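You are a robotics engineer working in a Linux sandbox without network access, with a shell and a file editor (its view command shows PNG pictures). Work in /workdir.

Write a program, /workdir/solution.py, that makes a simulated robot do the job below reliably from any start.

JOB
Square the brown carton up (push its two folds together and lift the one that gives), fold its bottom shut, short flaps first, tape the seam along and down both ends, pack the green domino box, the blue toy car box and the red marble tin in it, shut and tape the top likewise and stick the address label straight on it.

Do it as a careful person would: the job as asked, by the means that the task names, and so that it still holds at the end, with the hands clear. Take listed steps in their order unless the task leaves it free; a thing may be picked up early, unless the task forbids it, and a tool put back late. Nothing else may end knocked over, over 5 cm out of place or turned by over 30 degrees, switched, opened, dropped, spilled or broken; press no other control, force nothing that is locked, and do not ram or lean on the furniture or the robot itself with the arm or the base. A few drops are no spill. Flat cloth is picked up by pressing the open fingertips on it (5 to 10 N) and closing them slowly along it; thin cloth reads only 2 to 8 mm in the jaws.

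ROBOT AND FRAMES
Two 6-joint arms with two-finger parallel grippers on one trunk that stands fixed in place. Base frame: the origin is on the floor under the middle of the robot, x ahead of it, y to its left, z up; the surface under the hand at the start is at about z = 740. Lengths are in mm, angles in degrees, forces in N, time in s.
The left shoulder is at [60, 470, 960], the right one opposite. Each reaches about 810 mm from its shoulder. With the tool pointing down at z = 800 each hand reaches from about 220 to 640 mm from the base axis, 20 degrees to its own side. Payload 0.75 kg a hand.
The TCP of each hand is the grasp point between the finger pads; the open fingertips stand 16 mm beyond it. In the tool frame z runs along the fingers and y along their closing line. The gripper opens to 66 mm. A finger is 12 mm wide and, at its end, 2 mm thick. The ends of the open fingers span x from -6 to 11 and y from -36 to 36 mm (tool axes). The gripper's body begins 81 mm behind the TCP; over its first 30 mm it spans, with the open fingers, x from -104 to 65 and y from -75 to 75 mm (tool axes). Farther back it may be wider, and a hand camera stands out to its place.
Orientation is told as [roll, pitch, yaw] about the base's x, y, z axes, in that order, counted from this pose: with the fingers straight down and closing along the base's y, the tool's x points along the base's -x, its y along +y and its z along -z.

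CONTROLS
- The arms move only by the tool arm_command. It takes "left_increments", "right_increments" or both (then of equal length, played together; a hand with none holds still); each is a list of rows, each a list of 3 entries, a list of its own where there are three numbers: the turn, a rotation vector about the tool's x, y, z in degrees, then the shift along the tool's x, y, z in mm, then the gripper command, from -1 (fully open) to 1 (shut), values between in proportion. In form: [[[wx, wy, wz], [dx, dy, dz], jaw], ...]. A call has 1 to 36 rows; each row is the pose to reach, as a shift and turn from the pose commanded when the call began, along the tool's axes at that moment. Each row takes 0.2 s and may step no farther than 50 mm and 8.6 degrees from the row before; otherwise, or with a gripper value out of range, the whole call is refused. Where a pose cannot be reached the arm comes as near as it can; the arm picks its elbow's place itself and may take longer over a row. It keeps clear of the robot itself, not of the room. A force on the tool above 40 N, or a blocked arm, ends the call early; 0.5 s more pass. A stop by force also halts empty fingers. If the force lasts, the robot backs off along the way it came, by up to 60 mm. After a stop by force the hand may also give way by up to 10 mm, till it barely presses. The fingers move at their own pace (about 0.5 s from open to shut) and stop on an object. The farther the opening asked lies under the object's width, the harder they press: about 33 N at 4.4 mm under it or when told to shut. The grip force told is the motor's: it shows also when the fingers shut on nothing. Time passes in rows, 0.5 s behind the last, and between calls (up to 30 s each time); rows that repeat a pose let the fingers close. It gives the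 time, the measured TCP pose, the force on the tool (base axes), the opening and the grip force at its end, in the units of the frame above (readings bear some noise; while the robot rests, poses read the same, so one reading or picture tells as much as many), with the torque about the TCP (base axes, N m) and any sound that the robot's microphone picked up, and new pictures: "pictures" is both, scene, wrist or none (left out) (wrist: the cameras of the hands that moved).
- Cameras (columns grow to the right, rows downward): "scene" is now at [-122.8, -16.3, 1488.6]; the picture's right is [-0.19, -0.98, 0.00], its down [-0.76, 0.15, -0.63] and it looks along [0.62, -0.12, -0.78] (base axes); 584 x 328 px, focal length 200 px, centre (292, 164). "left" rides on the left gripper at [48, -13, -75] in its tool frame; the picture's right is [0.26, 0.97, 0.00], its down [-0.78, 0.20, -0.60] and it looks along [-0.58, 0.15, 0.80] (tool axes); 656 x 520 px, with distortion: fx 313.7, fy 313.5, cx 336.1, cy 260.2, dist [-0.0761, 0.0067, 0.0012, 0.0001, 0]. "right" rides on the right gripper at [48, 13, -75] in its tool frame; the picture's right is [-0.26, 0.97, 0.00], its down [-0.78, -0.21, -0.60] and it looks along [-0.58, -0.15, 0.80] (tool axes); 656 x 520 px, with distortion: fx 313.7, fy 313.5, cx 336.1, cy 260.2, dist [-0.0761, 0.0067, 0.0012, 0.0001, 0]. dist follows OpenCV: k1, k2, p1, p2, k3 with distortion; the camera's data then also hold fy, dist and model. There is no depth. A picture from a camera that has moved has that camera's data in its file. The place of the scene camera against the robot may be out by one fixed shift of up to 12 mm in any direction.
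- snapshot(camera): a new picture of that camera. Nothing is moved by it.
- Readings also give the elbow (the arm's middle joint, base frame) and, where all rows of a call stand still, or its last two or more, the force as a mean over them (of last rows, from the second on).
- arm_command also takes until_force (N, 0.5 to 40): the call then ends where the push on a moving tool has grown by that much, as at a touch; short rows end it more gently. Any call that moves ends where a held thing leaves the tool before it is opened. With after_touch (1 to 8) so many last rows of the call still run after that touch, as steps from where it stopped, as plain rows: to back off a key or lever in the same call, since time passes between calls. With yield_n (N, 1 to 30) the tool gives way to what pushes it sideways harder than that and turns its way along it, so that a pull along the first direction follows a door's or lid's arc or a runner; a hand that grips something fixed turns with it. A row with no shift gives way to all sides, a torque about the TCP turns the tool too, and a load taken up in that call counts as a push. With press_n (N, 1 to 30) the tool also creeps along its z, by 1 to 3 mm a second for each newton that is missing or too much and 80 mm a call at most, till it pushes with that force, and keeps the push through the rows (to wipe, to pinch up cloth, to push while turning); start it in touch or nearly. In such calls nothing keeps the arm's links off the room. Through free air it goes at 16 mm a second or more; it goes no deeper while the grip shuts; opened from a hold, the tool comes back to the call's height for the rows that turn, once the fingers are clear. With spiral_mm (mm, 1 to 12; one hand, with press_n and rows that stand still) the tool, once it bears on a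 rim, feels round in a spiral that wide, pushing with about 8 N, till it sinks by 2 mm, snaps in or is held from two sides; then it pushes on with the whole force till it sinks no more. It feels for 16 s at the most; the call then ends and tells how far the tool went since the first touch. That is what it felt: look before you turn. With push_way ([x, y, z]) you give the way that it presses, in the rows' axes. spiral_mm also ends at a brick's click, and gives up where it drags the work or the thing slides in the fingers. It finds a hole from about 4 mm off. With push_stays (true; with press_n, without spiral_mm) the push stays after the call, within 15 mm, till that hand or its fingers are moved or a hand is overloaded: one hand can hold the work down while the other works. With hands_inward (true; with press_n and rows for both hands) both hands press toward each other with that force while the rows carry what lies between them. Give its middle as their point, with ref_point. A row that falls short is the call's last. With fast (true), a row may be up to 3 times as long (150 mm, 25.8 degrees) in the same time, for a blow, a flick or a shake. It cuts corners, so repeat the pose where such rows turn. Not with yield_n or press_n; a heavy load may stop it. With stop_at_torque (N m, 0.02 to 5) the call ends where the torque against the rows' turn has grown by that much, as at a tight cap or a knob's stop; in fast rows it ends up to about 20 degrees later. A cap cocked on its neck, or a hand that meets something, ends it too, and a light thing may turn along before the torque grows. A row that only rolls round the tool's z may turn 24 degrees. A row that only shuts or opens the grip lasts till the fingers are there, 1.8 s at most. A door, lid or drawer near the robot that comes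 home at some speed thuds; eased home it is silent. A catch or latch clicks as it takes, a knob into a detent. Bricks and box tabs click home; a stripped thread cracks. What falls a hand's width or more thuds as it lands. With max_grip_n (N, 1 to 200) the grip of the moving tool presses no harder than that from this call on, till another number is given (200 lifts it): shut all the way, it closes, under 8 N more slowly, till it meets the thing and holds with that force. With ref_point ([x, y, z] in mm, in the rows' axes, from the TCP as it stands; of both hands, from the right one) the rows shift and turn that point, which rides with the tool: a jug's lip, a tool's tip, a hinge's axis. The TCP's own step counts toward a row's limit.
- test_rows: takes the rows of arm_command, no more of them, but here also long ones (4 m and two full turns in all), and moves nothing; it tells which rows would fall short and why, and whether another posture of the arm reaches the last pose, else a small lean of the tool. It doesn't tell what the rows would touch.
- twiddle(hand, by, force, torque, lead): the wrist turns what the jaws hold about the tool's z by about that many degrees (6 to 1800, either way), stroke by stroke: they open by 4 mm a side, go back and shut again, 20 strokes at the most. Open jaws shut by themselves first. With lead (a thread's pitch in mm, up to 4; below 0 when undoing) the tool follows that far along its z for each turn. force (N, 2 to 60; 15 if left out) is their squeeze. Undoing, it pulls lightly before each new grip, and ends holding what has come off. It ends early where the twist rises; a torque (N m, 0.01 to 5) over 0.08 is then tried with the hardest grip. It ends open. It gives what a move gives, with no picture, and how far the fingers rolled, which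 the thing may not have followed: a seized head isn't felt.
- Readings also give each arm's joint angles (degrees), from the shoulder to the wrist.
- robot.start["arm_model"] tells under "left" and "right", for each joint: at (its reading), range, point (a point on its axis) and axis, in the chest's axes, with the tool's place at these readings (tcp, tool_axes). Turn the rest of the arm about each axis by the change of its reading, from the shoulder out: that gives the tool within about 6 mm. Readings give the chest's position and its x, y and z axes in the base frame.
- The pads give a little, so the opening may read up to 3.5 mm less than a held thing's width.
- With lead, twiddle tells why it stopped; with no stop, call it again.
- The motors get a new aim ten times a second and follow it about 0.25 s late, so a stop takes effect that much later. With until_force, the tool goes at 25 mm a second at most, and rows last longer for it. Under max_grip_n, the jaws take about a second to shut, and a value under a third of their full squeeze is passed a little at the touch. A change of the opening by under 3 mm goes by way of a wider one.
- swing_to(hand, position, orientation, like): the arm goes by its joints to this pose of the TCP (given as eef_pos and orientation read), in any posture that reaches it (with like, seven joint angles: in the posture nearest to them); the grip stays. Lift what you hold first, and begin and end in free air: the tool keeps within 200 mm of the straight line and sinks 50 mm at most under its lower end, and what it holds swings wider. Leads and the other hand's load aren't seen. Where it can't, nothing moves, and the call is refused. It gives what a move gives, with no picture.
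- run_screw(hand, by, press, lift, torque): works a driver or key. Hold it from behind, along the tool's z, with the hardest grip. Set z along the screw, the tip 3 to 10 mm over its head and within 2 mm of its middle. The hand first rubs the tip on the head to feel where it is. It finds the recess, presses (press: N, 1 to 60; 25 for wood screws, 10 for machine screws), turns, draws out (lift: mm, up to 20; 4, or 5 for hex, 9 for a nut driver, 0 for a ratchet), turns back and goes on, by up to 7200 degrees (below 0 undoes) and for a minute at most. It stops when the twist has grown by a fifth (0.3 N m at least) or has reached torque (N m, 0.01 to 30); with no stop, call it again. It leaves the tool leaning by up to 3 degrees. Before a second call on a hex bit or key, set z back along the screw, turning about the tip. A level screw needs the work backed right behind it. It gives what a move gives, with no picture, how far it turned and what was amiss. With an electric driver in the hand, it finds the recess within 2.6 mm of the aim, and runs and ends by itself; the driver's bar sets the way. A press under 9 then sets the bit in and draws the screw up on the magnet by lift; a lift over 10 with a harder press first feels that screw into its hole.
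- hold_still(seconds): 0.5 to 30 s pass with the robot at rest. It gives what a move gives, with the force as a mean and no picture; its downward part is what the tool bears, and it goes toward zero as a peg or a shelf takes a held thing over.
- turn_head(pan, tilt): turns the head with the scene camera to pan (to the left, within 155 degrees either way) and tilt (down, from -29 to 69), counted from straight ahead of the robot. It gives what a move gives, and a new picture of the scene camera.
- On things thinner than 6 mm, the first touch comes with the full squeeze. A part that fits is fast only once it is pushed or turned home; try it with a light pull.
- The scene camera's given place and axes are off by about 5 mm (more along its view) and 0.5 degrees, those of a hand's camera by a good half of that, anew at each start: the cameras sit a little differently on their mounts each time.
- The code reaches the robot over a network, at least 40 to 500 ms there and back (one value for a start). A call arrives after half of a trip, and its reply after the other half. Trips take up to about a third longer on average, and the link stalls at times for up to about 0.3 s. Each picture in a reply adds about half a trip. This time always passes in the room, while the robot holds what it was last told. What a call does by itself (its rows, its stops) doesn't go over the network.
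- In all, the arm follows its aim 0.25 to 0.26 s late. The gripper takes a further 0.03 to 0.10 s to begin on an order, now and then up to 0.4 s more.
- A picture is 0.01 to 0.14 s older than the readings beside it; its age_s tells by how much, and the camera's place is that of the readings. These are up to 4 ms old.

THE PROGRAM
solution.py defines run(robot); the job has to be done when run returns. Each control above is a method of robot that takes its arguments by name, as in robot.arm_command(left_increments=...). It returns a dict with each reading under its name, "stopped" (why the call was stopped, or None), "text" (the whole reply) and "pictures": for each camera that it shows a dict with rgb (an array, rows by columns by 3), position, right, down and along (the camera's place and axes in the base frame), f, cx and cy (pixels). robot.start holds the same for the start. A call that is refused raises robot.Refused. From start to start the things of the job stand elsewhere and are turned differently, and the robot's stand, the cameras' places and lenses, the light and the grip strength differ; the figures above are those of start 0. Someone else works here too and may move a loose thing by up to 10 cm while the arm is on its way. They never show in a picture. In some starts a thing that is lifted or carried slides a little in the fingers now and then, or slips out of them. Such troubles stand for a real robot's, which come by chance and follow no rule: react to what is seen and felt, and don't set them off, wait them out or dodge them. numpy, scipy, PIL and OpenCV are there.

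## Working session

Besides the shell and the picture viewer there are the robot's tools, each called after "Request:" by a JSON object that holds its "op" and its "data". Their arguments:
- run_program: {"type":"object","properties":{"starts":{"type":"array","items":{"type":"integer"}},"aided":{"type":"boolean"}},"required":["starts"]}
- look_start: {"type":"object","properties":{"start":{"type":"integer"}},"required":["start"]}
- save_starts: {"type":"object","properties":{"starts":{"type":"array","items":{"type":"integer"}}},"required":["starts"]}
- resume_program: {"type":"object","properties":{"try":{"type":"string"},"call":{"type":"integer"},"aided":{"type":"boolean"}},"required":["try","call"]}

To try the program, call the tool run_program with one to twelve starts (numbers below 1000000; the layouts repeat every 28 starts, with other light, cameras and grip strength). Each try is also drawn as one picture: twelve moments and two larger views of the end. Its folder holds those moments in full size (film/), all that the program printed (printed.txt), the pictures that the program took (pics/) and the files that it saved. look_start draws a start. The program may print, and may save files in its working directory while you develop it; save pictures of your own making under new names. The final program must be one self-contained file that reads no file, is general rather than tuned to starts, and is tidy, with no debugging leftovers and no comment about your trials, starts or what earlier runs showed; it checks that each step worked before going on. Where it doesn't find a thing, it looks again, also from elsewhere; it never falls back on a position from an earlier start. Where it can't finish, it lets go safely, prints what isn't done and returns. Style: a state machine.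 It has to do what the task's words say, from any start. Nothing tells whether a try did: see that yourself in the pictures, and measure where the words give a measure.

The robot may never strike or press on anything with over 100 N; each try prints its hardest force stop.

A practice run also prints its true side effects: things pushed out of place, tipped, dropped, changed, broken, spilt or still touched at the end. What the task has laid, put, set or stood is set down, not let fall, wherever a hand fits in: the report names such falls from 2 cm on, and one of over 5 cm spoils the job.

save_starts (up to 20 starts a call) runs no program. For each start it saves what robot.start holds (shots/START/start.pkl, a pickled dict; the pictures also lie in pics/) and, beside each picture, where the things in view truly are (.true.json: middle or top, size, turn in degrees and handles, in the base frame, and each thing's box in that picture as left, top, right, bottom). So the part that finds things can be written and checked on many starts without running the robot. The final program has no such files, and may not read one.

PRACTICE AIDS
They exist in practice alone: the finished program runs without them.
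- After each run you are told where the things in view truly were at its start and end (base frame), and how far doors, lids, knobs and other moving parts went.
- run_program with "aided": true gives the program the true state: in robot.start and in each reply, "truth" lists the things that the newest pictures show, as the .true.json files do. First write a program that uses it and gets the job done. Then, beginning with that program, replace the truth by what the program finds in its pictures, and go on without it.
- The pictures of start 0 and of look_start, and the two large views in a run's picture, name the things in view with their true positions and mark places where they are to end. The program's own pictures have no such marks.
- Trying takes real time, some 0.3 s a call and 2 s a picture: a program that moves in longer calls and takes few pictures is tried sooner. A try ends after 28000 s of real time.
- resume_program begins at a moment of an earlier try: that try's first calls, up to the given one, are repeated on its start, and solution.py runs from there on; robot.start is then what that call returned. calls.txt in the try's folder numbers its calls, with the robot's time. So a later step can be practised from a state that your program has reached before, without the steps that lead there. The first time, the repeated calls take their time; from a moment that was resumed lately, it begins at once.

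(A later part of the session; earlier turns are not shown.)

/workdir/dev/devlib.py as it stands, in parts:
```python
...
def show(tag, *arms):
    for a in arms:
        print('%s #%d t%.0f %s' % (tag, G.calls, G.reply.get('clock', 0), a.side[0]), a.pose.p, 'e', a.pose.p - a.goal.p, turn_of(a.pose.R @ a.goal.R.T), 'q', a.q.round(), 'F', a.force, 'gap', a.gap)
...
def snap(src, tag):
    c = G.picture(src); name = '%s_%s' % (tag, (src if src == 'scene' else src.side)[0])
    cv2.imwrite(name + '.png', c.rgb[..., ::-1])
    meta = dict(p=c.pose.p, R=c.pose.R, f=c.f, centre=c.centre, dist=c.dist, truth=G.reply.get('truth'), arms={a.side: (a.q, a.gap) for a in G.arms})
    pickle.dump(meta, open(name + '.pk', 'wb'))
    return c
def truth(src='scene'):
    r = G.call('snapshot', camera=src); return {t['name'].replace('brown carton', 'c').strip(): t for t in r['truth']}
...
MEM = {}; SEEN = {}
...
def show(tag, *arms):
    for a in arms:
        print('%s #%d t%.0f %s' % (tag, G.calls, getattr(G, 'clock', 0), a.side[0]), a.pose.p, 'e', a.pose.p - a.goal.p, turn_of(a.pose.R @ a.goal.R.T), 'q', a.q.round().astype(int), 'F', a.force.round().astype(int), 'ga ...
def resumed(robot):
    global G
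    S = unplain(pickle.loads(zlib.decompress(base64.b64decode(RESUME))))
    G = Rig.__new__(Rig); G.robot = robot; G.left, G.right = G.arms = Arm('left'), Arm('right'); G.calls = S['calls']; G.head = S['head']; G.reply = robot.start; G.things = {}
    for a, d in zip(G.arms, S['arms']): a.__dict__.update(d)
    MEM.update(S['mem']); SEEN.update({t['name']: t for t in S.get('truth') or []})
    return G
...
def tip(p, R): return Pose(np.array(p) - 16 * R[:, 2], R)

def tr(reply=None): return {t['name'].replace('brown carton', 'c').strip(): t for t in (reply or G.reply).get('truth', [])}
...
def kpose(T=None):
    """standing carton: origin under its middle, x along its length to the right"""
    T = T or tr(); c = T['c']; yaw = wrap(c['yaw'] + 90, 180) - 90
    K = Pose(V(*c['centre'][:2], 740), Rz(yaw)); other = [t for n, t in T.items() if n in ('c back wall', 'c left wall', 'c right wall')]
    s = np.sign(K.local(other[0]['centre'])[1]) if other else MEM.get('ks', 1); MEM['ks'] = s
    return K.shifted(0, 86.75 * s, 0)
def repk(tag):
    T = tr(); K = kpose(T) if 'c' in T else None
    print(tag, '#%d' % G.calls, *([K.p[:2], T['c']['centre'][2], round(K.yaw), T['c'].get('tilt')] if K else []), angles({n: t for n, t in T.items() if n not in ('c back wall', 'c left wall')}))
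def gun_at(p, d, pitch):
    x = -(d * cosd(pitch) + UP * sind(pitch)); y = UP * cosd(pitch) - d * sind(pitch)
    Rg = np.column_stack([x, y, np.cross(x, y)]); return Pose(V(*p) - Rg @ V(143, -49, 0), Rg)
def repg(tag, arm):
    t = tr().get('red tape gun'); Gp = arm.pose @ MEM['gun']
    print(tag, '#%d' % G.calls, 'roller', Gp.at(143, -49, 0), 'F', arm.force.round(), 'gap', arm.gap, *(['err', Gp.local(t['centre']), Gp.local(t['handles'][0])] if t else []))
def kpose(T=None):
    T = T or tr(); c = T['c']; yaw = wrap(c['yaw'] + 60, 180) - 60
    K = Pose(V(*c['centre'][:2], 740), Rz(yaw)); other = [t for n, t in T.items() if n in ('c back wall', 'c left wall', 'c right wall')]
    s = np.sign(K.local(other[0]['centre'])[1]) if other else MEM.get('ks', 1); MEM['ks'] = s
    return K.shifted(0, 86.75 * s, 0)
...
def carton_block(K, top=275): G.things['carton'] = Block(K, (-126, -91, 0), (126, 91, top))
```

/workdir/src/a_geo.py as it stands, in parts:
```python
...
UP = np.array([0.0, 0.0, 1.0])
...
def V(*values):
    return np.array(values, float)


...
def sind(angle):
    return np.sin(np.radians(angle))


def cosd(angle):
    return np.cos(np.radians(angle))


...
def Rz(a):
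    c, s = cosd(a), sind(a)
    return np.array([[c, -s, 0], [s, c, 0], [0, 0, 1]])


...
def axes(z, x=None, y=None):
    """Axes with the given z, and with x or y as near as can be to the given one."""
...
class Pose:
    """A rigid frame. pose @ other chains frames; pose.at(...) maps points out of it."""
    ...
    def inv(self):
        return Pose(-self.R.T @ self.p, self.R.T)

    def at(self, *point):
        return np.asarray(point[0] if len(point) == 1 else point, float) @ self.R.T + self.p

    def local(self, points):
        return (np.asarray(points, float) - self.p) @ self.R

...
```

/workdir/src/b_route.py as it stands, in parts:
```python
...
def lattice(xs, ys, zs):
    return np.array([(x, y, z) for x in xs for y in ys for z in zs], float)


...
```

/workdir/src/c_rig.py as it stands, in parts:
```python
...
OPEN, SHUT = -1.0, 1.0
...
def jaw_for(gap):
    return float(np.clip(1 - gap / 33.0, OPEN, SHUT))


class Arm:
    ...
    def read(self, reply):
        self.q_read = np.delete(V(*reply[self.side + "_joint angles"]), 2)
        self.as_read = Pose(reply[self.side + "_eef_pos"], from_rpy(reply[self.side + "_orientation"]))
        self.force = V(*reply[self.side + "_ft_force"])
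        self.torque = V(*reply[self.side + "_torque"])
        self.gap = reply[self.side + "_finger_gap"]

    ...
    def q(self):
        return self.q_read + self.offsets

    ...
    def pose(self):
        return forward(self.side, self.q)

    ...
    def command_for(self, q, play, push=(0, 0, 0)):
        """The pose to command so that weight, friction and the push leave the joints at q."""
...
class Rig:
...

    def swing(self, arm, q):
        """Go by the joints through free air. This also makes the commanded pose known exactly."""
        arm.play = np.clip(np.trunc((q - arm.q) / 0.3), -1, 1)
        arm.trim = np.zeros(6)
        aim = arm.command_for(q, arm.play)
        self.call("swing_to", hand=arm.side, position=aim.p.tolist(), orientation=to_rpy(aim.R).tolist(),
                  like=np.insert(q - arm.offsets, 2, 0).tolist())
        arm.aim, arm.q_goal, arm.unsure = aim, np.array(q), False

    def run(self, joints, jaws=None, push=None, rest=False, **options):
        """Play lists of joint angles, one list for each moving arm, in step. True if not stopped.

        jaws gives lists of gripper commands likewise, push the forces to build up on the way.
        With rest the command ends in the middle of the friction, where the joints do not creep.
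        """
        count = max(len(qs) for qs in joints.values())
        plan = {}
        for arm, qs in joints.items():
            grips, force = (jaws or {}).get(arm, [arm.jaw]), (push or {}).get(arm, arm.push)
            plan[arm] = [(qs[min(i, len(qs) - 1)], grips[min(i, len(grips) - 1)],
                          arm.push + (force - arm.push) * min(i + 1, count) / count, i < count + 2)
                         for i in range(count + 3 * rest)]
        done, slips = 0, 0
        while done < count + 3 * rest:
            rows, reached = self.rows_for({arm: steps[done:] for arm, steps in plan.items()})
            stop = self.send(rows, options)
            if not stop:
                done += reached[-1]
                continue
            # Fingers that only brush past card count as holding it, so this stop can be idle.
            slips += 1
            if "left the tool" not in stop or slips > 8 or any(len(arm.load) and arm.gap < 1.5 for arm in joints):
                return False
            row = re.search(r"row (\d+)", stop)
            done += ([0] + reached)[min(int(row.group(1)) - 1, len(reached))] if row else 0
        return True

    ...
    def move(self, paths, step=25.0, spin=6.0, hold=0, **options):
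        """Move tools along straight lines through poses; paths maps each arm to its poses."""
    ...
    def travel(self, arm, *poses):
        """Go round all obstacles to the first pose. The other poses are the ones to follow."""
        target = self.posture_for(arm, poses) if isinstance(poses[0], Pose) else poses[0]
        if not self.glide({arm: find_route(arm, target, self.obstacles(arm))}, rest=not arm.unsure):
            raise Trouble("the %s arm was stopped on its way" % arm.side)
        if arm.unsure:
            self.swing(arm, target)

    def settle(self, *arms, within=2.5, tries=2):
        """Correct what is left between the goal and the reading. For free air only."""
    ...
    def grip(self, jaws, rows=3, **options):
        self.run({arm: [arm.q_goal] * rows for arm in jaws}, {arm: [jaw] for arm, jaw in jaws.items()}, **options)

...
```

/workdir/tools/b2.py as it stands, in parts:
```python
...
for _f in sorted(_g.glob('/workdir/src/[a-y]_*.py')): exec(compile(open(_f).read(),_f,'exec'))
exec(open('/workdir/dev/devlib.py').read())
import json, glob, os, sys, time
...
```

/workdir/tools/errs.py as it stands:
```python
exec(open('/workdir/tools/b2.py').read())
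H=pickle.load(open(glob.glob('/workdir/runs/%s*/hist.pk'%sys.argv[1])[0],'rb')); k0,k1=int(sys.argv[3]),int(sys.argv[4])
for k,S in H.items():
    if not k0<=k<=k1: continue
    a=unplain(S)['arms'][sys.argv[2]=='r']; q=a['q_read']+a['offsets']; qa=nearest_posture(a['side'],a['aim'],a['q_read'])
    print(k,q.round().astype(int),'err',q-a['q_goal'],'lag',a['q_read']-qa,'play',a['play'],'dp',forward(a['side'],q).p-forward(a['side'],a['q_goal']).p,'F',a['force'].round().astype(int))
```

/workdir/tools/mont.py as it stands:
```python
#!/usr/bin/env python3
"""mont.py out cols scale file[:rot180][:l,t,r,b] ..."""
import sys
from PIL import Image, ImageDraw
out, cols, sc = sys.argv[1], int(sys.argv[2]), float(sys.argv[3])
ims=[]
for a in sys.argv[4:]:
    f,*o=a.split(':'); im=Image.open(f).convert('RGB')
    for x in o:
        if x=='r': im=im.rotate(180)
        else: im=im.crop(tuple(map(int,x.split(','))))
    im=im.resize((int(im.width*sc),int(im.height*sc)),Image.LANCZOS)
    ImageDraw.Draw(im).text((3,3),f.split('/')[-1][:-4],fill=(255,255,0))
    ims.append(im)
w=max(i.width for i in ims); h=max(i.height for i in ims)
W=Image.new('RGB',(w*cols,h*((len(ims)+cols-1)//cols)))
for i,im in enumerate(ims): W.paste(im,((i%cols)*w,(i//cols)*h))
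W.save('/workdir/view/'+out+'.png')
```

Request:
{"op": "resume_program", "data": {"try": "027_start7", "call": 107, "aided": true}}

```text
start 7: the program ran to its end; ended at 255 s after 23 calls; force stops 0; side effects: carton back bottom is still touched; carton front bottom is still touched; picture: runs/041_start7/film.png
truly, at the start (base frame, mm): brown carton middle [426.0, -65.0, 742.0], turned -90.0 degrees; green domino box middle [370.0, 183.0, 758.0], turned 28.0 degrees; brown carton inside top [381.0, -65.0, 828.0], turned -90.0 degrees; blue toy car box middle [471.0, 357.0, 760.0], turned -71.0 degrees; red marble tin middle [294.0, -446.0, 766.0], turned -81.0 degrees; address label middle [579.0, 170.0, 815.0], turned -119.0 degrees; brown carton front bottom flap middle [332.0, -65.0, 742.0], turned to 0.0 degrees (shut 90.0, open 0.0); brown carton left bottom flap middle [336.0, -29.0, 749.0], turned to 0.0 degrees (shut 90.0, open 0.0); brown carton back bottom flap middle [332.0, -234.0, 752.0], turned to 0.0 degrees (shut 90.0, open 0.0); brown carton left wall middle [426.0, -30.0, 749.0], turned to 2.0 degrees (shut 90.0, open 0.0); brown carton back wall middle [425.0, -235.0, 752.0], turned to 178.0 degrees (shut 90.0, open 0.0); brown carton front top flap middle [520.0, -65.0, 742.0], turned to 0.0 degrees (shut 90.0, open 0.0); brown carton left top flap middle [516.0, -30.0, 749.0], turned to 0.0 degrees (shut 90.0, open 0.0); brown carton back top flap middle [519.0, -235.0, 752.0], turned to 0.0 degrees (shut 90.0, open 0.0); label feeder middle [607.0, 154.0, 777.0], turned -119.0 degrees; red tape gun middle [521.0, -446.0, 769.0], turned -10.0 degrees
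truly, at the end (base frame, mm): brown carton middle [334.0, -134.0, 876.0], turned -38.0 degrees; green domino box middle [370.0, 183.0, 758.0], turned 28.0 degrees; brown carton inside top [388.0, -66.0, 921.0], turned -38.0 degrees; blue toy car box middle [471.0, 357.0, 760.0], turned -71.0 degrees; red marble tin middle [294.0, -446.0, 766.0], turned -81.0 degrees; address label middle [579.0, 170.0, 815.0], turned -119.0 degrees; brown carton back bottom flap middle [418.0, -33.0, 934.0], turned to 80.4 degrees (shut 90.0, open 0.0); brown carton front bottom flap middle [361.0, -100.0, 927.0], turned to 90.3 degrees (shut 90.0, open 0.0); brown carton left bottom flap middle [327.0, -18.0, 923.0], turned to 90.2 degrees (shut 90.0, open 0.0); brown carton back wall middle [445.0, 0.0, 876.0], turned to 91.2 degrees (shut 90.0, open 0.0); brown carton left wall middle [294.0, 9.0, 876.0], turned to 88.8 degrees (shut 90.0, open 0.0); brown carton front top flap middle [334.0, -133.0, 783.0], turned to 1.0 degrees (shut 90.0, open 0.0); brown carton left top flap middle [294.0, 9.0, 786.0], turned to -0.0 degrees (shut 90.0, open 0.0); label feeder middle [607.0, 154.0, 777.0], turned -119.0 degrees; leaflet middle [816.0, -97.0, 873.0], turned -88.0 degrees
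truly, parts that move: brown carton front bottom flap turns from 90 (shut) to 0 (open) degrees: 0 at the start, -1.4 to 90.3 on the way, 90.3 at the end; brown carton left bottom flap turns from 90 (shut) to 0 (open) degrees: 0 at the start, 0 to 154.4 on the way, 90.2 at the end; brown carton back bottom flap turns from 90 (shut) to 0 (open) degrees: 0 at the start, -1.5 to 80.4 on the way, 80.4 at the end; brown carton left wall turns from 90 (shut) to 0 (open) degrees: 2 at the start, 2 to 89.8 on the way, 88.8 at the end; brown carton back wall turns from 90 (shut) to 0 (open) degrees: 178 at the start, 90.2 to 178 on the way, 91.2 at the end; brown carton front top flap turns from 90 (shut) to 0 (open) degrees: 0 at the start, -0.6 to 1.5 on the way, 1 at the end; brown carton left top flap turns from 90 (shut) to 0 (open) degrees: 0 at the start, 0 to 0 on the way, -0 at the end; brown carton back top flap turns from 90 (shut) to 0 (open) degrees: 0 at the start, 0 to 3.3 on the way, 1.9 at the end
```

```bash
cd /workdir && tools/last 190; python3 tools/mont.py a 3 1 L/out_s.png::190,20,420,210 L/flat_s.png::190,20,420,210 L/rest_s.png::190,20,420,210
```

```text
19:39:13
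/workdir/runs/041_start7
start #108 [372.7 -54.5] 876.0 -89 90 fb=1 ft=-1 rw=88
90 #112 [376.7 -49.5] 876.0 -91 90 bb=-2 fb=-1 ft=0 lb=89 rb=88 rw=88
126 #113 [374.7 -49.5] 876.0 -91 90 bb=-2 fb=-1 ft=2 lb=118 rb=124 rw=88
down #113 t221 l [389.5  58.2 918.8] e [ 2.9 -0.9  8.1] [-0.7 -0.8  0.1] q [ 56  31  74 -14  66  62] F [ 6 -9  3] gap 65.9
down #113 t221 r [ 391.8 -166.2  914.7] e [1.2 1.4 4. ] [ 0.4 -0.4  0. ] q [ 47  16  99 -13  55  53] F [1 1 6] gap 66.1
  #114 stopped in row 4 (right hand): the held thing left the tool; the commanded pose is now the measured one
pinch #115 [375.7 -53.5] 876.0 -91 90 bb=-1 fb=-1 ft=1 lb=152 rb=157 rw=90
    [(14.7, 6.1), (15.8, 2.3)]
turned #116 [385.2 -71.7] 878.0 -37 90 bb=-1 fb=-1 ft=2 lb=147 rb=156 rw=90
turned #116 t229 l [298.3   9.3 923.7] e [ 5.  -0.8 15.2] [-1.3 -1.1  0.2] q [ 68  41  55 -13  91 124] F [-2  7  2] gap 15.8
turned #116 t229 r [ 489.5 -127.   916.8] e [ 4.6 -2.9  8.3] [ 0.6 -0.2 -0.5] q [ 37  31  73   6  61 -20] F [-8 -3 -1] gap 15.8
open #117 [386.2 -70.7] 876.0 -37 90 bb=-1 fb=-1 ft=1 lb=126 rb=122 rw=89
up #118 [385.4 -70.6] 876.0 -38 90 bb=-1 fb=-1 ft=1 lb=90 rb=91 rw=89
out #120 [385.4 -70.6] 876.0 -38 90 bb=-1 fb=-1 lb=90 rb=91 rw=89
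45 #128 [388.4 -63.6] 876.0 -38 90 bb=35 bt=3 fb=37 lb=90 rb=91 rw=89
99 #129 [387.4 -65.6] 876.0 -38 90 bb=80 bt=2 fb=90 ft=1 lb=90 rb=91 rw=89
flat #129 t254 l [400.9 -10.1 951.7] e [11.5  6.7 16.6] [-1.  -1.7  1.2] q [46 47 41 27 86 98] F [12 -5  8] gap 0.0
flat #129 t254 r [334.4 -86.6 942.6] e [1.3 2.2 8.6] [ 1.1 -0.6  0.2] q [ 55   6 113  -4  24  96] F [-4 -3 12] gap 0.0
", line 725, in main
    along([both(p, off=4) for p in np.arange(90, 29, -10)] + [both(30, off=50)], step=12); truth(); repk('rest'); snap('scene', 'rest')
    ~~~~~^^^^^^^^^^^^^^^^^^^^^^^^^^^^^^^^^^^^^^^^^^^^^^^^^^^^^^^^^^^^^^^^^^^^^^^^^^^^^^^^
  File "solution.py", line 703, in along
    def along(poses, **k): g.move({a: [p[a] for p in poses] for a in poses[0]}, **k)
                           ~~~~~~^^^^^^^^^^^^^^^^^^^^^^^^^^^^^^^^^^^^^^^^^^^^^^^^^^^
  File "solution.py", line 459, in move
    joints[arm].append(arm.solve(now[arm].blend(ahead[arm], t), joints[arm][-1] if joints[arm] else None))
                       ~~~~~~~~~^^^^^^^^^^^^^^^^^^^^^^^^^^^^^^^^^^^^^^^^^^^^^^^^^^^^^^^^^^^^^^^^^^^^^^^^^
  File "solution.py", line 348, in solve
    raise Trouble("the %s hand cannot reach %s" % (self.side, np.round(pose.p)))
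<run_path>.Trouble: the left hand cannot reach [ 434.   41. 1012.]Traceback (most recent call last):
  File "/workdir/tools/mont.py", line 11, in <module>
    else: im=im.crop(tuple(map(int,x.split(','))))
                     ~~~~~^^^^^^^^^^^^^^^^^^^^^^^
ValueError: invalid literal for int() with base 10: ''
```

```bash
cd /workdir && python3 tools/errs.py 041 l 112 130; python3 tools/errs.py 041 r 124 130; cat tools/mont.py
```

```text
112 [ 56  31  69 -14  72  61] err [-0.4 -0.4  0.  -0.4  0.1 -0.1] lag [-0.6 -0.1 -0.1 -0.1  0.4 -0.3] play [ 1.  1.  1. -1. -1.  1.] dp [4.2 3.3 3.6] F [-1  6  4]
113 [ 56  31  74 -14  66  62] err [-0.1 -0.6 -0.4 -0.2 -0.   0. ] lag [ 0.1  2.2 -0.5  0.   0.3 -0.2] play [-1. -1.  1. -1. -1.  1.] dp [ 2.9 -0.9  8.1] F [ 6 -9  3]
114 [ 56  30  76 -14  65  62] err [0. 0. 0. 0. 0. 0.] lag [-0.   0.1 -0.2  0.1  0.1 -0.2] play [-1. -1.  1. -1. -1.  1.] dp [0. 0. 0.] F [-1 -2  1]
115 [ 56  30  76 -14  66  62] err [-0.2 -0.9 -0.4  0.   0.4 -0.2] lag [-0.2 -0.6  0.2 -0.1  0.2 -0.2] play [ 0.3  1.  -0.6  1.   1.  -0.1] dp [ 2.1  0.2 10.4] F [-4  6  0]
116 [ 68  41  55 -13  91 124] err [-0.3 -1.2 -0.7 -0.5  0.3 -0.1] lag [-0.5 -0.9 -0.  -0.6  0.1 -0.3] play [ 1.  1. -1.  1.  1.  1.] dp [ 5.  -0.8 15.2] F [-2  7  2]
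117 [ 67  42  53 -13  92 123] err [-0.2 -1.1 -0.8 -0.4  0.5 -0.2] lag [-0.  -0.7 -0.1 -0.4  0.3  0. ] play [-0.9  1.  -1.   0.7  1.  -1. ] dp [ 3.7 -0.7 13.9] F [-4  8  2]
118 [ 67  41  43 -13 102 121] err [-0.3 -1.3 -0.5 -0.5  0.2 -0.2] lag [-0.1 -0.3  0.2 -0.2 -0.  -0. ] play [-0.9  0.5 -1.  -1.   1.  -1. ] dp [ 4.1  1.4 14.4] F [-4 10 -3]
119 [ 70  32  54 -13 101 124] err [-0.1 -1.1 -0.4 -0.4  0.   0.1] lag [-0.3  1.8 -0.5 -0.5  0.3 -0.1] play [ 1. -1.  1.  1. -1.  1.] dp [ 1.9  0.6 11.1] F [  4 -10   3]
120 [ 70  32  54 -13 101 124] err [-0.1 -1.1 -0.4 -0.4  0.   0.1] lag [-0.3  1.8 -0.5 -0.5  0.3 -0.1] play [ 1. -1.  1.  1. -1.  1.] dp [ 1.9  0.6 11.1] F [  4 -10   3]
121 [ 70  32  54 -13 101 124] err [-0.1 -1.1 -0.4 -0.4  0.   0.1] lag [-0.3  1.8 -0.5 -0.5  0.3 -0.1] play [ 1. -1.  1.  1. -1.  1.] dp [ 1.9  0.6 11.1] F [  4 -10   3]
122 [ 71  28  61 -13  98 125] err [-0.1 -1.2 -0.  -0.5 -0.2  0.1] lag [-0.3  1.6 -0.2 -0.6  0.1 -0.1] play [ 1. -1.  1.  1. -1.  1.] dp [ 2.3  1.  10.3] F [  3 -11   2]
123 [ 71  28  61 -13  98 125] err [-0.  -1.2 -0.  -0.4 -0.2 -0. ] lag [-0.2  1.6 -0.2 -0.5  0.1 -0.2] play [ 1. -1.  1.  1. -1.  1.] dp [ 1.2  0.6 10.2] F [ 3 -8  0]
124 [38 48 30 29 99 96] err [-0.3 -0.6 -1.6  0.2  0.7  0.4] lag [-0.1 -0.2 -0.9 -0.3  1.   0.6] play [ 1.  1.  1. -0. -1. -1.] dp [ 2.4  1.6 14.2] F [-10   7  -4]
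125 [38 48 31 29 99 95] err [-0.  -0.  -0.1  0.2 -0.1 -0.3] lag [-0.2  0.4 -0.2 -0.1  0.2 -0.1] play [ 1.  1.  1. -0. -1. -1.] dp [ 0.2 -0.6  0.7] F [ 2 -1  3]
126 [38 48 32 28 98 95] err [ 0.1  0.1  0.8  0.1 -0.5 -0.4] lag [-0.1  0.5  0.7 -0.2 -0.2 -0.2] play [ 1.  1.  1. -0. -1. -1.] dp [-0.8 -0.8 -5. ] F [2 0 2]
127 [39 49 32 28 98 95] err [ 0.2  0.2  0.8  0.1 -0.6 -0.4] lag [ 0.   0.6  0.7 -0.2 -0.3 -0.2] play [ 1.  1.  1. -0. -1. -1.] dp [-1.3 -1.7 -6. ] F [ 1 -1  1]
128 [ 43  50  30  27  95 101] err [-1.7  0.1 -1.  -1.   0.6  0.4] lag [-1.8  0.7 -1.1 -1.1  0.9  0.2] play [ 1.   0.9  1.  -1.  -1.   1. ] dp [16.3 12.1  2. ] F [6 5 4]
129 [46 47 41 27 86 98] err [-1.1 -1.7 -0.1 -0.6 -0.1  0. ] lag [-1.2  1.5 -0.3 -0.7  0.2  0.2] play [ 0.8 -1.   1.  -0.6 -1.  -1. ] dp [11.5  6.7 16.6] F [12 -5  8]
130 [46 47 41 27 86 98] err [-1.1 -1.7 -0.1 -0.6 -0.1  0. ] lag [-1.2  1.5 -0.3 -0.7  0.2  0.2] play [ 0.8 -1.   1.  -0.6 -1.  -1. ] dp [11.5  6.7 16.6] F [12 -5  8]
124 [ 31  33  52   6  80 -23] err [-0.6 -0.3 -1.   0.1  0.6  0.1] lag [-0.4  0.1 -0.3 -0.1  0.4  0.3] play [-1.  1. -1.  1.  1. -1.] dp [ 3.9 -4.1  8.4] F [-7 -4 -3]
125 [ 31  33  52   6  80 -23] err [-0.6 -0.3 -1.   0.1  0.7  0.1] lag [-0.4  0.1 -0.3 -0.1  0.5  0.3] play [-1.  1. -1.  1.  1. -1.] dp [ 3.6 -4.3  8.4] F [-7 -3 -2]
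126 [ 56 -13 124  -5  33  97] err [-0.4 -1.   0.3 -0.4 -0.3  0.3] lag [-0.6 -1.   1.  -0.6  0.1  0.1] play [ 1.  1. -0.  1.  1. -0.] dp [ 2.1 -2.7  5.5] F [-2 -4 -1]
127 [ 56 -12 123  -4  33  97] err [ 0.1 -0.  -0.1 -0.2 -0.   0.5] lag [-0.1  0.   0.2 -0.4 -0.2  0.5] play [ 1.  1. -0.  1.  1. -0.] dp [-0.   0.7  0.8] F [-1  0  0]
128 [ 55   0 113  -3  33  96] err [ 0.2 -0.1 -0.1  0.1  0.8 -0. ] lag [ 0.3 -0.   0.6 -0.   1.2  0.2] play [-1.  1. -1.  1. -1. -1.] dp [-2.1 -0.5  0.4] F [ -8 -10   3]
129 [ 55   6 113  -4  24  96] err [-0.1 -0.8 -0.3  0.6 -0.2 -0.7] lag [ 0.1 -0.6 -0.5  0.8  0.2 -0.9] play [-1.  1.  1. -1. -1.  1.] dp [1.3 2.2 8.6] F [-4 -3 12]
130 [ 55   6 113  -4  24  96] err [-0.1 -0.8 -0.3  0.6 -0.2 -0.7] lag [ 0.1 -0.6 -0.5  0.8  0.2 -0.9] play [-1.  1.  1. -1. -1.  1.] dp [1.3 2.2 8.6] F [-4 -3 12]
#!/usr/bin/env python3
"""mont.py out cols scale file[:rot180][:l,t,r,b] ..."""
import sys
from PIL import Image, ImageDraw
out, cols, sc = sys.argv[1], int(sys.argv[2]), float(sys.argv[3])
ims=[]
for a in sys.argv[4:]:
    f,*o=a.split(':'); im=Image.open(f).convert('RGB')
    for x in o:
        if x=='r': im=im.rotate(180)
        else: im=im.crop(tuple(map(int,x.split(','))))
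    im=im.resize((int(im.width*sc),int(im.height*sc)),Image.LANCZOS)
    ImageDraw.Draw(im).text((3,3),f.split('/')[-1][:-4],fill=(255,255,0))
    ims.append(im)
w=max(i.width for i in ims); h=max(i.height for i in ims)
W=Image.new('RGB',(w*cols,h*((len(ims)+cols-1)//cols)))
for i,im in enumerate(ims): W.paste(im,((i%cols)*w,(i//cols)*h))
W.save('/workdir/view/'+out+'.png')
```

```bash
cd /workdir && ls view | head -80; ls runs/03[1-4]*/*.png; cat dev/e15.py dev/e16.py
```

```text
a.png
b.png
runs/031_start7/at_r.png
runs/031_start7/film.png
runs/031_start7/lift_s.png
runs/031_start7/up_s.png
runs/032_start7/film.png
runs/033_start7/a_l.png
runs/033_start7/b_l.png
runs/033_start7/c_l.png
runs/033_start7/c_s.png
runs/033_start7/film.png
runs/034_start7/film.png
runs/034_start7/v0_l.png
runs/034_start7/v1_l.png
runs/034_start7/v2_l.png
runs/034_start7/v3_l.png
def main(robot):
    g = resumed(robot); L, R = g.arms
    d = V(-1, 0, 0); tool = lambda p, a: gun_at(p, d, a) @ MEM['gun'].inv()
    g.move({R: tool((560, -260, 860), 40)})
    q = next(q for e in ((450, 20, 1150), (440, 60, 1160), (430, 100, 1170), (420, 140, 1170)) if (q := best_look(L, V(*e), V(600, -260, 770), 1020)) is not None); print('D', q, (forward('left', q) @ L.mount).p); g.swing(L, q); snap(L, 'a')
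    g.move({R: tool((620, -260, 770), 40)}); g.settle(R); repg('over', R)
    for z in (755, 750, 745, 740):
        g.move({R: tool((620, -260, z), 40)}, step=4); repg('down', R)
    snap(L, 'b')
    for x in (600, 580, 560, 540):
        g.move({R: tool((x, -260, 742), 40)}, step=5); repg('drag', R)
    snap(L, 'c'); snap('scene', 'c')
def main(robot):
    g = resumed(robot); L, R = g.arms
    g.move({R: R.goal + V(0, -30, 120)}); g.swing(L, V(20, 0, 90, 0, 60, 0))
    Gp = Pose((0, 0, 0), Rz(100)); Gp = Gp + (V(380, -30, 1130) - Gp.at(143, -49, 0)); P = Gp @ MEM['gun'].inv()
    g.swing(R, goto(R, P)); Gp = R.pose @ MEM['gun']; c = Gp.at(138, -42, 0)
    for k, d in enumerate([(.55, -.8, .25), (.95, -.1, .3), (.7, -.3, .65), (.8, .4, .3)]):
        best = None
        for spin in range(0, 360, 10):
            Q = look_pose(L, c + 165 * Gp.R @ unit(d), c, spin).turned((0, 0, 0), c)
            for q in postures('left', Q)[:1]:
                if slack(q) > 3 and q[4] > 10 and Q.p[2] > 1080 and (best is None or abs(q[3]) < abs(best[3])): best = q
        print('D', k, best)
        if best is not None: g.swing(L, best); snap(L, 'v%d' % k)
```

```bash
cd /workdir && python3 tools/mont.py a 2 0.8 runs/033_start7/c_l.png runs/031_start7/at_r.png runs/034_start7/v0_l.png runs/034_start7/v2_l.png
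```

```text
(no output)
```

View /workdir/view/a.png

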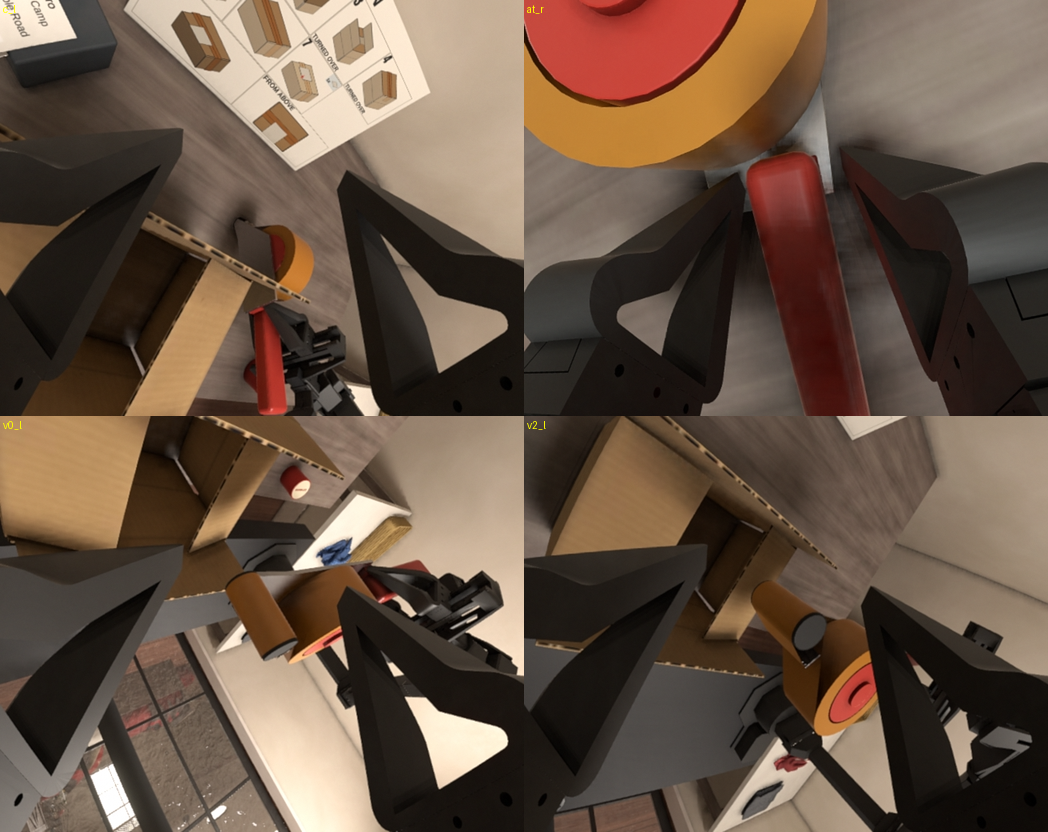

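```bash
cd /workdir && python3 - <<'EOF'
s=open('src/c_rig.py').read()
s=s.replace('''            row = re.search(''','''            for arm in joints:
                self.swing(arm, arm.q, plan[arm][min(done + reached[-1], count) - 1][2])
            row = re.search(''')
s=s.replace('def swing(self, arm, q):','def swing(self, arm, q, push=(0, 0, 0)):').replace("aim = arm.command_for(q, arm.play)\n","aim = arm.command_for(q, arm.play, push)\n")
open('src/c_rig.py','w').write(s)
s=open('tools/dry').read()
s=s.replace("def swing(self, arm, q): note(arm, q); self.robot.q[arm.side] = q - arm.offsets; return _swing(self, arm, q)","def swing(self, arm, q, *a): note(arm, q); self.robot.q[arm.side] = q - arm.offsets; return _swing(self, arm, q, *a)")
open('tools/dry','w').write(s)
s=open('dev/devlib.py').read()
s+='''
def along(poses, **k): return G.move({a: [p[a] for p in poses] for a in poses[0]}, **k)
GUN_POINTS = np.vstack([lattice((-150, -85, -20), (-28, -6), (-25, 0)), lattice((143,), (-60, -25), (-28, 28)), np.array([(38.5 + 53 * cosd(a), 10 + 53 * sind(a), z) for a in range(0, 360, 45) for z in (-28, 28)])])
'''
open('dev/devlib.py','w').write(s)
EOF
cat > dev/e22.py <<'EOF'
def main(robot):
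    g = resumed(robot); L, R = g.arms; H = 187
    truth(); K = kpose(); u, w = K.R[:, 0], K.R[:, 1]
    g.move({L: L.goal + 70 * UP - 50 * u + 10 * w, R: R.goal + 70 * UP - 40 * w}, step=12); repk('rest')
    g.move({L: L.goal + 20 * UP - 60 * u, R: R.goal + 30 * UP - 40 * w}); carton_block(K, 255)
    GUN = Pose((521, -446, 769), Rz(-10))
    P = tip(GUN.at(-26, -17, -24), axes(GUN.R @ V(sind(30), 0, -cosd(30)), x=GUN.R[:, 0]))
    g.travel(R, P + V(-20, 0, 90), P); g.grip({R: jaw_for(44)}); g.move({R: P}, step=10); g.settle(R); show('at', R)
    g.grip({R: SHUT}); MEM['gun'] = R.pose.inv() @ GUN; R.load = MEM['gun'].at(GUN_POINTS)
    g.move({R: P + V(0, 0, 40)}, step=5); g.move({R: P + V(0, 0, 150)}); truth(); repg('lift', R)
    K = kpose(); u, w = K.R[:, 0], K.R[:, 1]; repk('now'); MEM['K'] = K
    hold = lambda z, lean=50: tip(K.at(-75, 0, H + z), axes(K.R @ V(sind(lean), 0, -cosd(lean)), x=-u))
    g.grip({L: OPEN}); g.travel(L, hold(85, 25), hold(0)); g.settle(L); show('over', L); snap(L, 'over')
    g.move({L: [hold(40, 35), hold(4)]}, step=8); repk('down'); show('down', L)
    for f in (8, 16, 24):
        g.run({L: [L.q_goal] * 3}, push={L: -f * UP}); repk('push %d' % f); show('push', L)
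    carton_block(K, 195)
    tool = lambda uu, z, a: gun_at(K.at(uu, 0, z), -u, a) @ MEM['gun'].inv()
    g.travel(R, tool(165, H - 60, 88), tool(135, H + 11, 70), tool(0, H + 11, 60)); g.settle(R); repg('before', R); show('before', R); snap('scene', 'before'); snap(L, 'before')
EOF
tools/mk e22.py 041 129 && tools/dry
```

```text
041_start7
built 19:41:24
   !! right call 134 [  5.  24. 127. -86.   8. -80.]
   !! right call 135 [   5.   27.  126. -105.    8.  -62.]
   !! right call 136 [  5.  26. 126. -93.   8. -74.]
dry {'left': {'slack': 22, 'q5': 28}, 'right': {'slack': 28, 'q5': 8}} calls 149
```

Request:
{"op": "resume_program", "data": {"try": "041_start7", "call": 129, "aided": true}}

```text
start 7: the program ran to its end; ended at 300 s after 21 calls; force stops 0; side effects: carton back bottom is still touched; carton front bottom is still touched; pc gun is still touched; picture: runs/042_start7/film.png
truly, at the start (base frame, mm): brown carton middle [426.0, -65.0, 742.0], turned -90.0 degrees; green domino box middle [370.0, 183.0, 758.0], turned 28.0 degrees; brown carton inside top [381.0, -65.0, 828.0], turned -90.0 degrees; blue toy car box middle [471.0, 357.0, 760.0], turned -71.0 degrees; red marble tin middle [294.0, -446.0, 766.0], turned -81.0 degrees; address label middle [579.0, 170.0, 815.0], turned -119.0 degrees; brown carton front bottom flap middle [332.0, -65.0, 742.0], turned to 0.0 degrees (shut 90.0, open 0.0); brown carton left bottom flap middle [336.0, -29.0, 749.0], turned to 0.0 degrees (shut 90.0, open 0.0); brown carton back bottom flap middle [332.0, -234.0, 752.0], turned to 0.0 degrees (shut 90.0, open 0.0); brown carton left wall middle [426.0, -30.0, 749.0], turned to 2.0 degrees (shut 90.0, open 0.0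); brown carton back wall middle [425.0, -235.0, 752.0], turned to 178.0 degrees (shut 90.0, open 0.0); brown carton front top flap middle [520.0, -65.0, 742.0], turned to 0.0 degrees (shut 90.0, open 0.0); brown carton left top flap middle [516.0, -30.0, 749.0], turned to 0.0 degrees (shut 90.0, open 0.0); brown carton back top flap middle [519.0, -235.0, 752.0], turned to 0.0 degrees (shut 90.0, open 0.0); label feeder middle [607.0, 154.0, 777.0], turned -119.0 degrees; red tape gun middle [521.0, -446.0, 769.0], turned -10.0 degrees
truly, at the end (base frame, mm): brown carton middle [320.0, -140.0, 876.0], turned -33.0 degrees; green domino box middle [370.0, 183.0, 758.0], turned 28.0 degrees; brown carton inside top [367.0, -68.0, 921.0], turned -33.0 degrees; blue toy car box middle [471.0, 357.0, 760.0], turned -71.0 degrees; red marble tin middle [294.0, -446.0, 766.0], turned -81.0 degrees; address label middle [579.0, 170.0, 815.0], turned -119.0 degrees; brown carton left bottom flap middle [300.0, -22.0, 923.0], turned to 90.5 degrees (shut 90.0, open 0.0); red tape gun middle [542.0, -184.0, 1008.0], turned -40.0 degrees; brown carton left wall middle [263.0, 0.0, 876.0], turned to 91.7 degrees (shut 90.0, open 0.0); brown carton back bottom flap middle [386.0, -28.0, 927.0], turned to 90.3 degrees (shut 90.0, open 0.0); brown carton front bottom flap middle [343.0, -104.0, 927.0], turned to 90.3 degrees (shut 90.0, open 0.0); brown carton back wall middle [410.0, 8.0, 876.0], turned to 88.3 degrees (shut 90.0, open 0.0); brown carton right bottom flap middle [430.0, -110.0, 922.0], turned to 91.2 degrees (shut 90.0, open 0.0); brown carton left top flap middle [263.0, 0.0, 786.0], turned to 0.0 degrees (shut 90.0, open 0.0); brown carton right wall middle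 [467.0, -133.0, 876.0], turned to 91.7 degrees (shut 90.0, open 0.0); brown carton front top flap middle [320.0, -139.0, 783.0], turned to 1.5 degrees (shut 90.0, open 0.0)
truly, parts that move: brown carton front bottom flap turns from 90 (shut) to 0 (open) degrees: 0 at the start, -1.5 to 90.3 on the way, 90.3 at the end; brown carton left bottom flap turns from 90 (shut) to 0 (open) degrees: 0 at the start, 0 to 159.9 on the way, 90.5 at the end; brown carton back bottom flap turns from 90 (shut) to 0 (open) degrees: 0 at the start, -1.5 to 90.3 on the way, 90.3 at the end; brown carton left wall turns from 90 (shut) to 0 (open) degrees: 2 at the start, 2 to 92.1 on the way, 91.7 at the end; brown carton back wall turns from 90 (shut) to 0 (open) degrees: 178 at the start, 87.9 to 178 on the way, 88.3 at the end; brown carton front top flap turns from 90 (shut) to 0 (open) degrees: 0 at the start, -1.4 to 1.7 on the way, 1.5 at the end; brown carton left top flap turns from 90 (shut) to 0 (open) degrees: 0 at the start, 0 to 0 on the way, 0 at the end; brown carton back top flap turns from 90 (shut) to 0 (open) degrees: 0 at the start, 0 to 0.1 on the way, 0.1 at the end
```

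```bash
cd /workdir && tools/last 190; python3 tools/mont.py a 3 0.7 L/over_l.png L/before_l.png L/before_s.png
```

```text
19:43:11
/workdir/runs/042_start7
rest #131 [368.5 -68.1] 876.0 -34 90 bb=41 fb=47 ft=2 lb=90 rb=91 rw=92
at #135 t270 r [ 484.3 -457.4  757.8] e [-0.3 -0.6 -1.1] [ 0.2  0.1 -0.1] q [   5   27  126 -106    8  -61] F [-4  0  4] gap 43.9
lift #139 roller [ 648.9 -520.5  911.5] F [ 0.  0. -8.] gap 21.3 err [ 0.3  0.3 -0.4] [-93.1 -17.2  -0.8]
now #139 [368.5 -68.1] 876.0 -34 90 bb=41 fb=47 ft=2 lb=90 rb=91 rw=92
over #141 t284 l [ 300.2  -23.1 1025.9] e [-0.5 -0.7 -0.6] [ 0.1 -0.1 -0.2] q [ 69  24  66 -15  69  38] F [-1  1 -1] gap 65.9
down #143 [367.2 -67.2] 876.0 -33 90 bb=81 fb=81 ft=2 lb=90 rb=91
down #143 t287 l [297.7 -22.2 955.1] e [ 1.6 -2.9 13.8] [-1.1 -0.9 -0.2] q [ 75  19 100 -62  35  86] F [-1 -1 12] gap 65.9
push 8 #144 [367.2 -67.2] 876.0 -33 90 bb=90 fb=90 ft=2 lb=90 rb=91
push #144 t289 l [295.7 -20.8 946.2] e [-0.5 -1.5  4.9] [-0.5 -0.6 -0.5] q [ 75  20 100 -63  34  87] F [ 0  1 16] gap 65.9
push 16 #145 [367.2 -67.2] 876.0 -33 90 bb=90 fb=90 ft=2 lb=90 rb=91
push #145 t290 l [295.8 -20.8 946.2] e [-0.3 -1.6  4.9] [-0.7 -0.6 -0.5] q [ 75  20 100 -64  34  87] F [ 1 -2 22] gap 65.9
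push 24 #146 [367.2 -67.2] 876.0 -33 90 bb=90 fb=90 ft=2 lb=90 rb=91
push #146 t292 l [295.6 -20.3 945.4] e [-0.6 -1.   4.1] [-0.6 -0.6 -0.5] q [ 75  20 101 -63  34  87] F [ 0 -4 29] gap 65.9
before #148 roller [ 504.7 -162.2  865.2] F [-1.  0. -6.] gap 21.3 err [ 2.7 -1.1 -2. ] [-91.  -20.1  -2. ]
before #148 t299 r [ 532.9 -166.5 1041.2] e [ 0.2 -1.1 -1.9] [-0.3  0.2 -0.2] q [ 24  12  96  62  30 -77] F [-1  0 -6] gap 21.3
```

View /workdir/view/a.png

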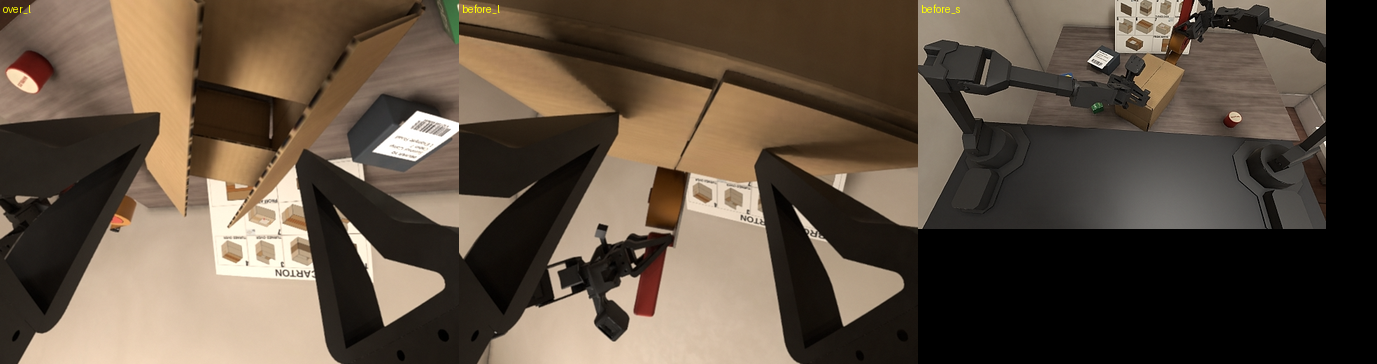

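```bash
cd /workdir && cat > dev/e23.py <<'EOF'
def main(robot):
    g = resumed(robot); L, R = g.arms; H = 187 + 1.75
    truth(); K = kpose(); u, w = K.R[:, 0], K.R[:, 1]; MEM['K'] = K
    tool = lambda uu, z, a: gun_at(K.at(uu, 0, z), -u, a) @ MEM['gun'].inv()
    def st(tag): repg(tag, R); print('    K', K.local((R.pose @ MEM['gun']).at(143, -49, 0)), [n for n in tr() if not n.startswith('c')], end=' '); repk('')
    E = 123.75; F = 7
    g.move({R: tool(E + 11, H - 60, 88)}, step=6); st('touch')
    g.run({R: [R.q_goal] * 4}, push={R: -F * u}); st('press')
    g.move({R: tool(E + 11, H - 4, 88)}, step=6); st('up'); snap(L, 'up')
    for a in (30, 60, 90):
        n = cosd(a) * u + sind(a) * UP
        g.move({R: tool(E - 2 + 13 * cosd(a), H - 2 + 13 * sind(a), 88 - a * 0.2)}, step=3, push={R: -F * n}); st('edge %d' % a)
    g.move({R: tool(80, H + 11, 62)}, step=6); st('top'); snap(L, 'top')
    g.move({R: tool(30, H + 11, 62)}, step=6); st('top'); snap(L, 'mid'); snap('scene', 'mid'); snap(R, 'mid')
EOF
tools/mk e23.py 042 150 && tools/dry
```

```text
042_start7
built 19:43:32

dry {'right': {'slack': 60, 'q5': 17}} calls 164
```

Request:
{"op": "resume_program", "data": {"try": "042_start7", "call": 150, "aided": true}}

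```text
start 7: the program ran to its end; ended at 323 s after 14 calls; force stops 0; side effects: carton back bottom is still touched; carton front bottom is still touched; pc gun is still touched; picture: runs/043_start7/film.png
truly, at the start (base frame, mm): brown carton middle [426.0, -65.0, 742.0], turned -90.0 degrees; green domino box middle [370.0, 183.0, 758.0], turned 28.0 degrees; brown carton inside top [381.0, -65.0, 828.0], turned -90.0 degrees; blue toy car box middle [471.0, 357.0, 760.0], turned -71.0 degrees; red marble tin middle [294.0, -446.0, 766.0], turned -81.0 degrees; address label middle [579.0, 170.0, 815.0], turned -119.0 degrees; brown carton front bottom flap middle [332.0, -65.0, 742.0], turned to 0.0 degrees (shut 90.0, open 0.0); brown carton left bottom flap middle [336.0, -29.0, 749.0], turned to 0.0 degrees (shut 90.0, open 0.0); brown carton back bottom flap middle [332.0, -234.0, 752.0], turned to 0.0 degrees (shut 90.0, open 0.0); brown carton left wall middle [426.0, -30.0, 749.0], turned to 2.0 degrees (shut 90.0, open 0.0); brown carton back wall middle [425.0, -235.0, 752.0], turned to 178.0 degrees (shut 90.0, open 0.0); brown carton front top flap middle [520.0, -65.0, 742.0], turned to 0.0 degrees (shut 90.0, open 0.0); brown carton left top flap middle [516.0, -30.0, 749.0], turned to 0.0 degrees (shut 90.0, open 0.0); brown carton back top flap middle [519.0, -235.0, 752.0], turned to 0.0 degrees (shut 90.0, open 0.0); label feeder middle [607.0, 154.0, 777.0], turned -119.0 degrees; red tape gun middle [521.0, -446.0, 769.0], turned -10.0 degrees
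truly, at the end (base frame, mm): brown carton middle [319.0, -140.0, 876.0], turned -33.0 degrees; green domino box middle [370.0, 183.0, 758.0], turned 28.0 degrees; brown carton inside top [367.0, -68.0, 921.0], turned -33.0 degrees; blue toy car box middle [471.0, 357.0, 760.0], turned -71.0 degrees; red marble tin middle [294.0, -446.0, 766.0], turned -81.0 degrees; address label middle [579.0, 170.0, 815.0], turned -119.0 degrees; brown carton left bottom flap middle [299.0, -22.0, 922.0], turned to 90.8 degrees (shut 90.0, open 0.0); red tape gun middle [379.0, -72.0, 1083.0], turned -31.0 degrees; brown carton left wall middle [262.0, 0.0, 876.0], turned to 91.5 degrees (shut 90.0, open 0.0); brown carton back bottom flap middle [386.0, -28.0, 927.0], turned to 90.3 degrees (shut 90.0, open 0.0); brown carton front bottom flap middle [343.0, -104.0, 927.0], turned to 90.3 degrees (shut 90.0, open 0.0); brown carton back wall middle [410.0, 8.0, 876.0], turned to 88.5 degrees (shut 90.0, open 0.0); brown carton left top flap middle [262.0, 0.0, 786.0], turned to 0.0 degrees (shut 90.0, open 0.0); brown carton front top flap middle [320.0, -140.0, 783.0], turned to 1.4 degrees (shut 90.0, open 0.0); brown carton right wall middle [467.0, -132.0, 876.0], turned to 91.5 degrees (shut 90.0, open 0.0); label feeder middle [607.0, 154.0, 777.0], turned -119.0 degrees
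truly, parts that move: brown carton front bottom flap turns from 90 (shut) to 0 (open) degrees: 0 at the start, 0 to 90.3 on the way, 90.3 at the end; brown carton left bottom flap turns from 90 (shut) to 0 (open) degrees: 0 at the start, 0 to 90.8 on the way, 90.8 at the end; brown carton back bottom flap turns from 90 (shut) to 0 (open) degrees: 0 at the start, 0 to 90.3 on the way, 90.3 at the end; brown carton left wall turns from 90 (shut) to 0 (open) degrees: 2 at the start, 2 to 92.1 on the way, 91.5 at the end; brown carton back wall turns from 90 (shut) to 0 (open) degrees: 178 at the start, 87.9 to 178 on the way, 88.5 at the end; brown carton front top flap turns from 90 (shut) to 0 (open) degrees: 0 at the start, 0 to 1.7 on the way, 1.4 at the end; brown carton left top flap turns from 90 (shut) to 0 (open) degrees: 0 at the start, 0 to 0 on the way, 0 at the end; brown carton back top flap turns from 90 (shut) to 0 (open) degrees: 0 at the start, 0 to 1.7 on the way, 0.2 at the end
```

```bash
cd /workdir && tools/last 190; python3 tools/mont.py a 3 1.3 L/up_l.png:r:200,100,520,400 L/top_l.png:r:200,100,520,400 L/mid_l.png:r:200,100,520,400 L/mid_s.png:220,10,420,200 L/mid_r.png:170,0,490,300
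```

```text
19:45:22
/workdir/runs/043_start7
touch #152 roller [ 480.2 -143.5  865.5] F [ 8.  2. -5.] gap 21.6 err [ 3.  -1.2 -2.1] [-89.7 -20.   -2.2]
    K [135.8  -1.6 125.5] ['green domino box', 'blue toy car box', 'red marble tin', 'address label', 'red tape gun']  #152 [367.2 -68.2] 876.0 -33 90 bb=90 fb=90 ft=1 lb=91 rb=91 rw=92
press #153 roller [ 477.2 -141.6  863.4] F [ 6.  1. -5.] gap 21.6 err [ 2.9 -1.1 -2. ] [-90.3 -20.1  -2.2]
    K [132.1  -1.6 123.4] ['green domino box', 'blue toy car box', 'red marble tin', 'address label', 'red tape gun']  #153 [366.2 -68.2] 876.0 -33 90 bb=90 fb=90 ft=1 lb=91 rb=91 rw=92
up #154 roller [ 476.4 -141.8  916.6] F [ 3. -0. -9.] gap 21.6 err [ 2.  -0.3 -2.6] [-91.3 -20.2  -1.8]
    K [131.6  -2.2 176.6] ['green domino box', 'blue toy car box', 'red marble tin', 'address label', 'red tape gun']  #154 [366.2 -68.2] 876.0 -33 90 bb=90 fb=90 ft=1 lb=91 rb=91 rw=92
edge 30 #156 roller [ 475.4 -143.9  919.2] F [ 9.  2. -4.] gap 21.6 err [ 1.7 -1.2 -2.3] [-91.3 -19.8  -2.6]
    K [131.9  -4.6 179.2] ['green domino box', 'blue toy car box', 'red marble tin', 'address label', 'red tape gun']  #156 [366.2 -68.2] 876.0 -33 90 bb=90 fb=90 ft=1 lb=91 rb=91 rw=92
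edge 60 #157 roller [ 473.7 -145.8  919. ] F [10.  2. -3.] gap 21.6 err [ 2.3 -1.1 -2. ] [-90.8 -20.5  -2.3]
    K [131.6  -7.1 179. ] ['green domino box', 'blue toy car box', 'red marble tin', 'address label', 'red tape gun']  #157 [366.2 -67.2] 876.0 -33 90 bb=90 fb=90 ft=1 lb=91 rb=91 rw=92
edge 90 #158 roller [ 472.4 -147.4  919.8] F [10.  3. -2.] gap 21.6 err [ 2.5 -0.6 -2.5] [-90.7 -19.5  -2.5]
    K [131.3  -9.2 179.8] ['green domino box', 'blue toy car box', 'red marble tin', 'address label', 'red tape gun']  #158 [366.2 -67.2] 876.0 -33 90 bb=90 fb=90 ft=1 lb=91 rb=91 rw=92
  #159 heard: rip, rip
top #159 roller [ 444.9 -127.8  934.1] F [7. 3. 3.] gap 23.4 err [ 1.5  3.1 -3.5] [-88.6 -26.6  -0.4]
    K [ 97.5  -7.7 194.1] ['green domino box', 'blue toy car box', 'red marble tin', 'address label', 'red tape gun']  #159 [366.2 -67.2] 876.0 -33 90 bb=90 fb=90 ft=1 lb=91 rb=91 rw=92
  #161 heard: rip, rip
top #161 roller [397.1 -92.7 935.6] F [-2. -6.  1.] gap 23.4 err [ 2.1  2.  -4.4] [-88.3 -26.5  -1.1]
    K [ 38.4  -4.2 195.6] ['green domino box', 'blue toy car box', 'red marble tin', 'address label', 'red tape gun']  #161 [366.2 -67.2] 876.0 -33 90 bb=90 fb=90 ft=1 lb=91 rb=91 rw=92
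```

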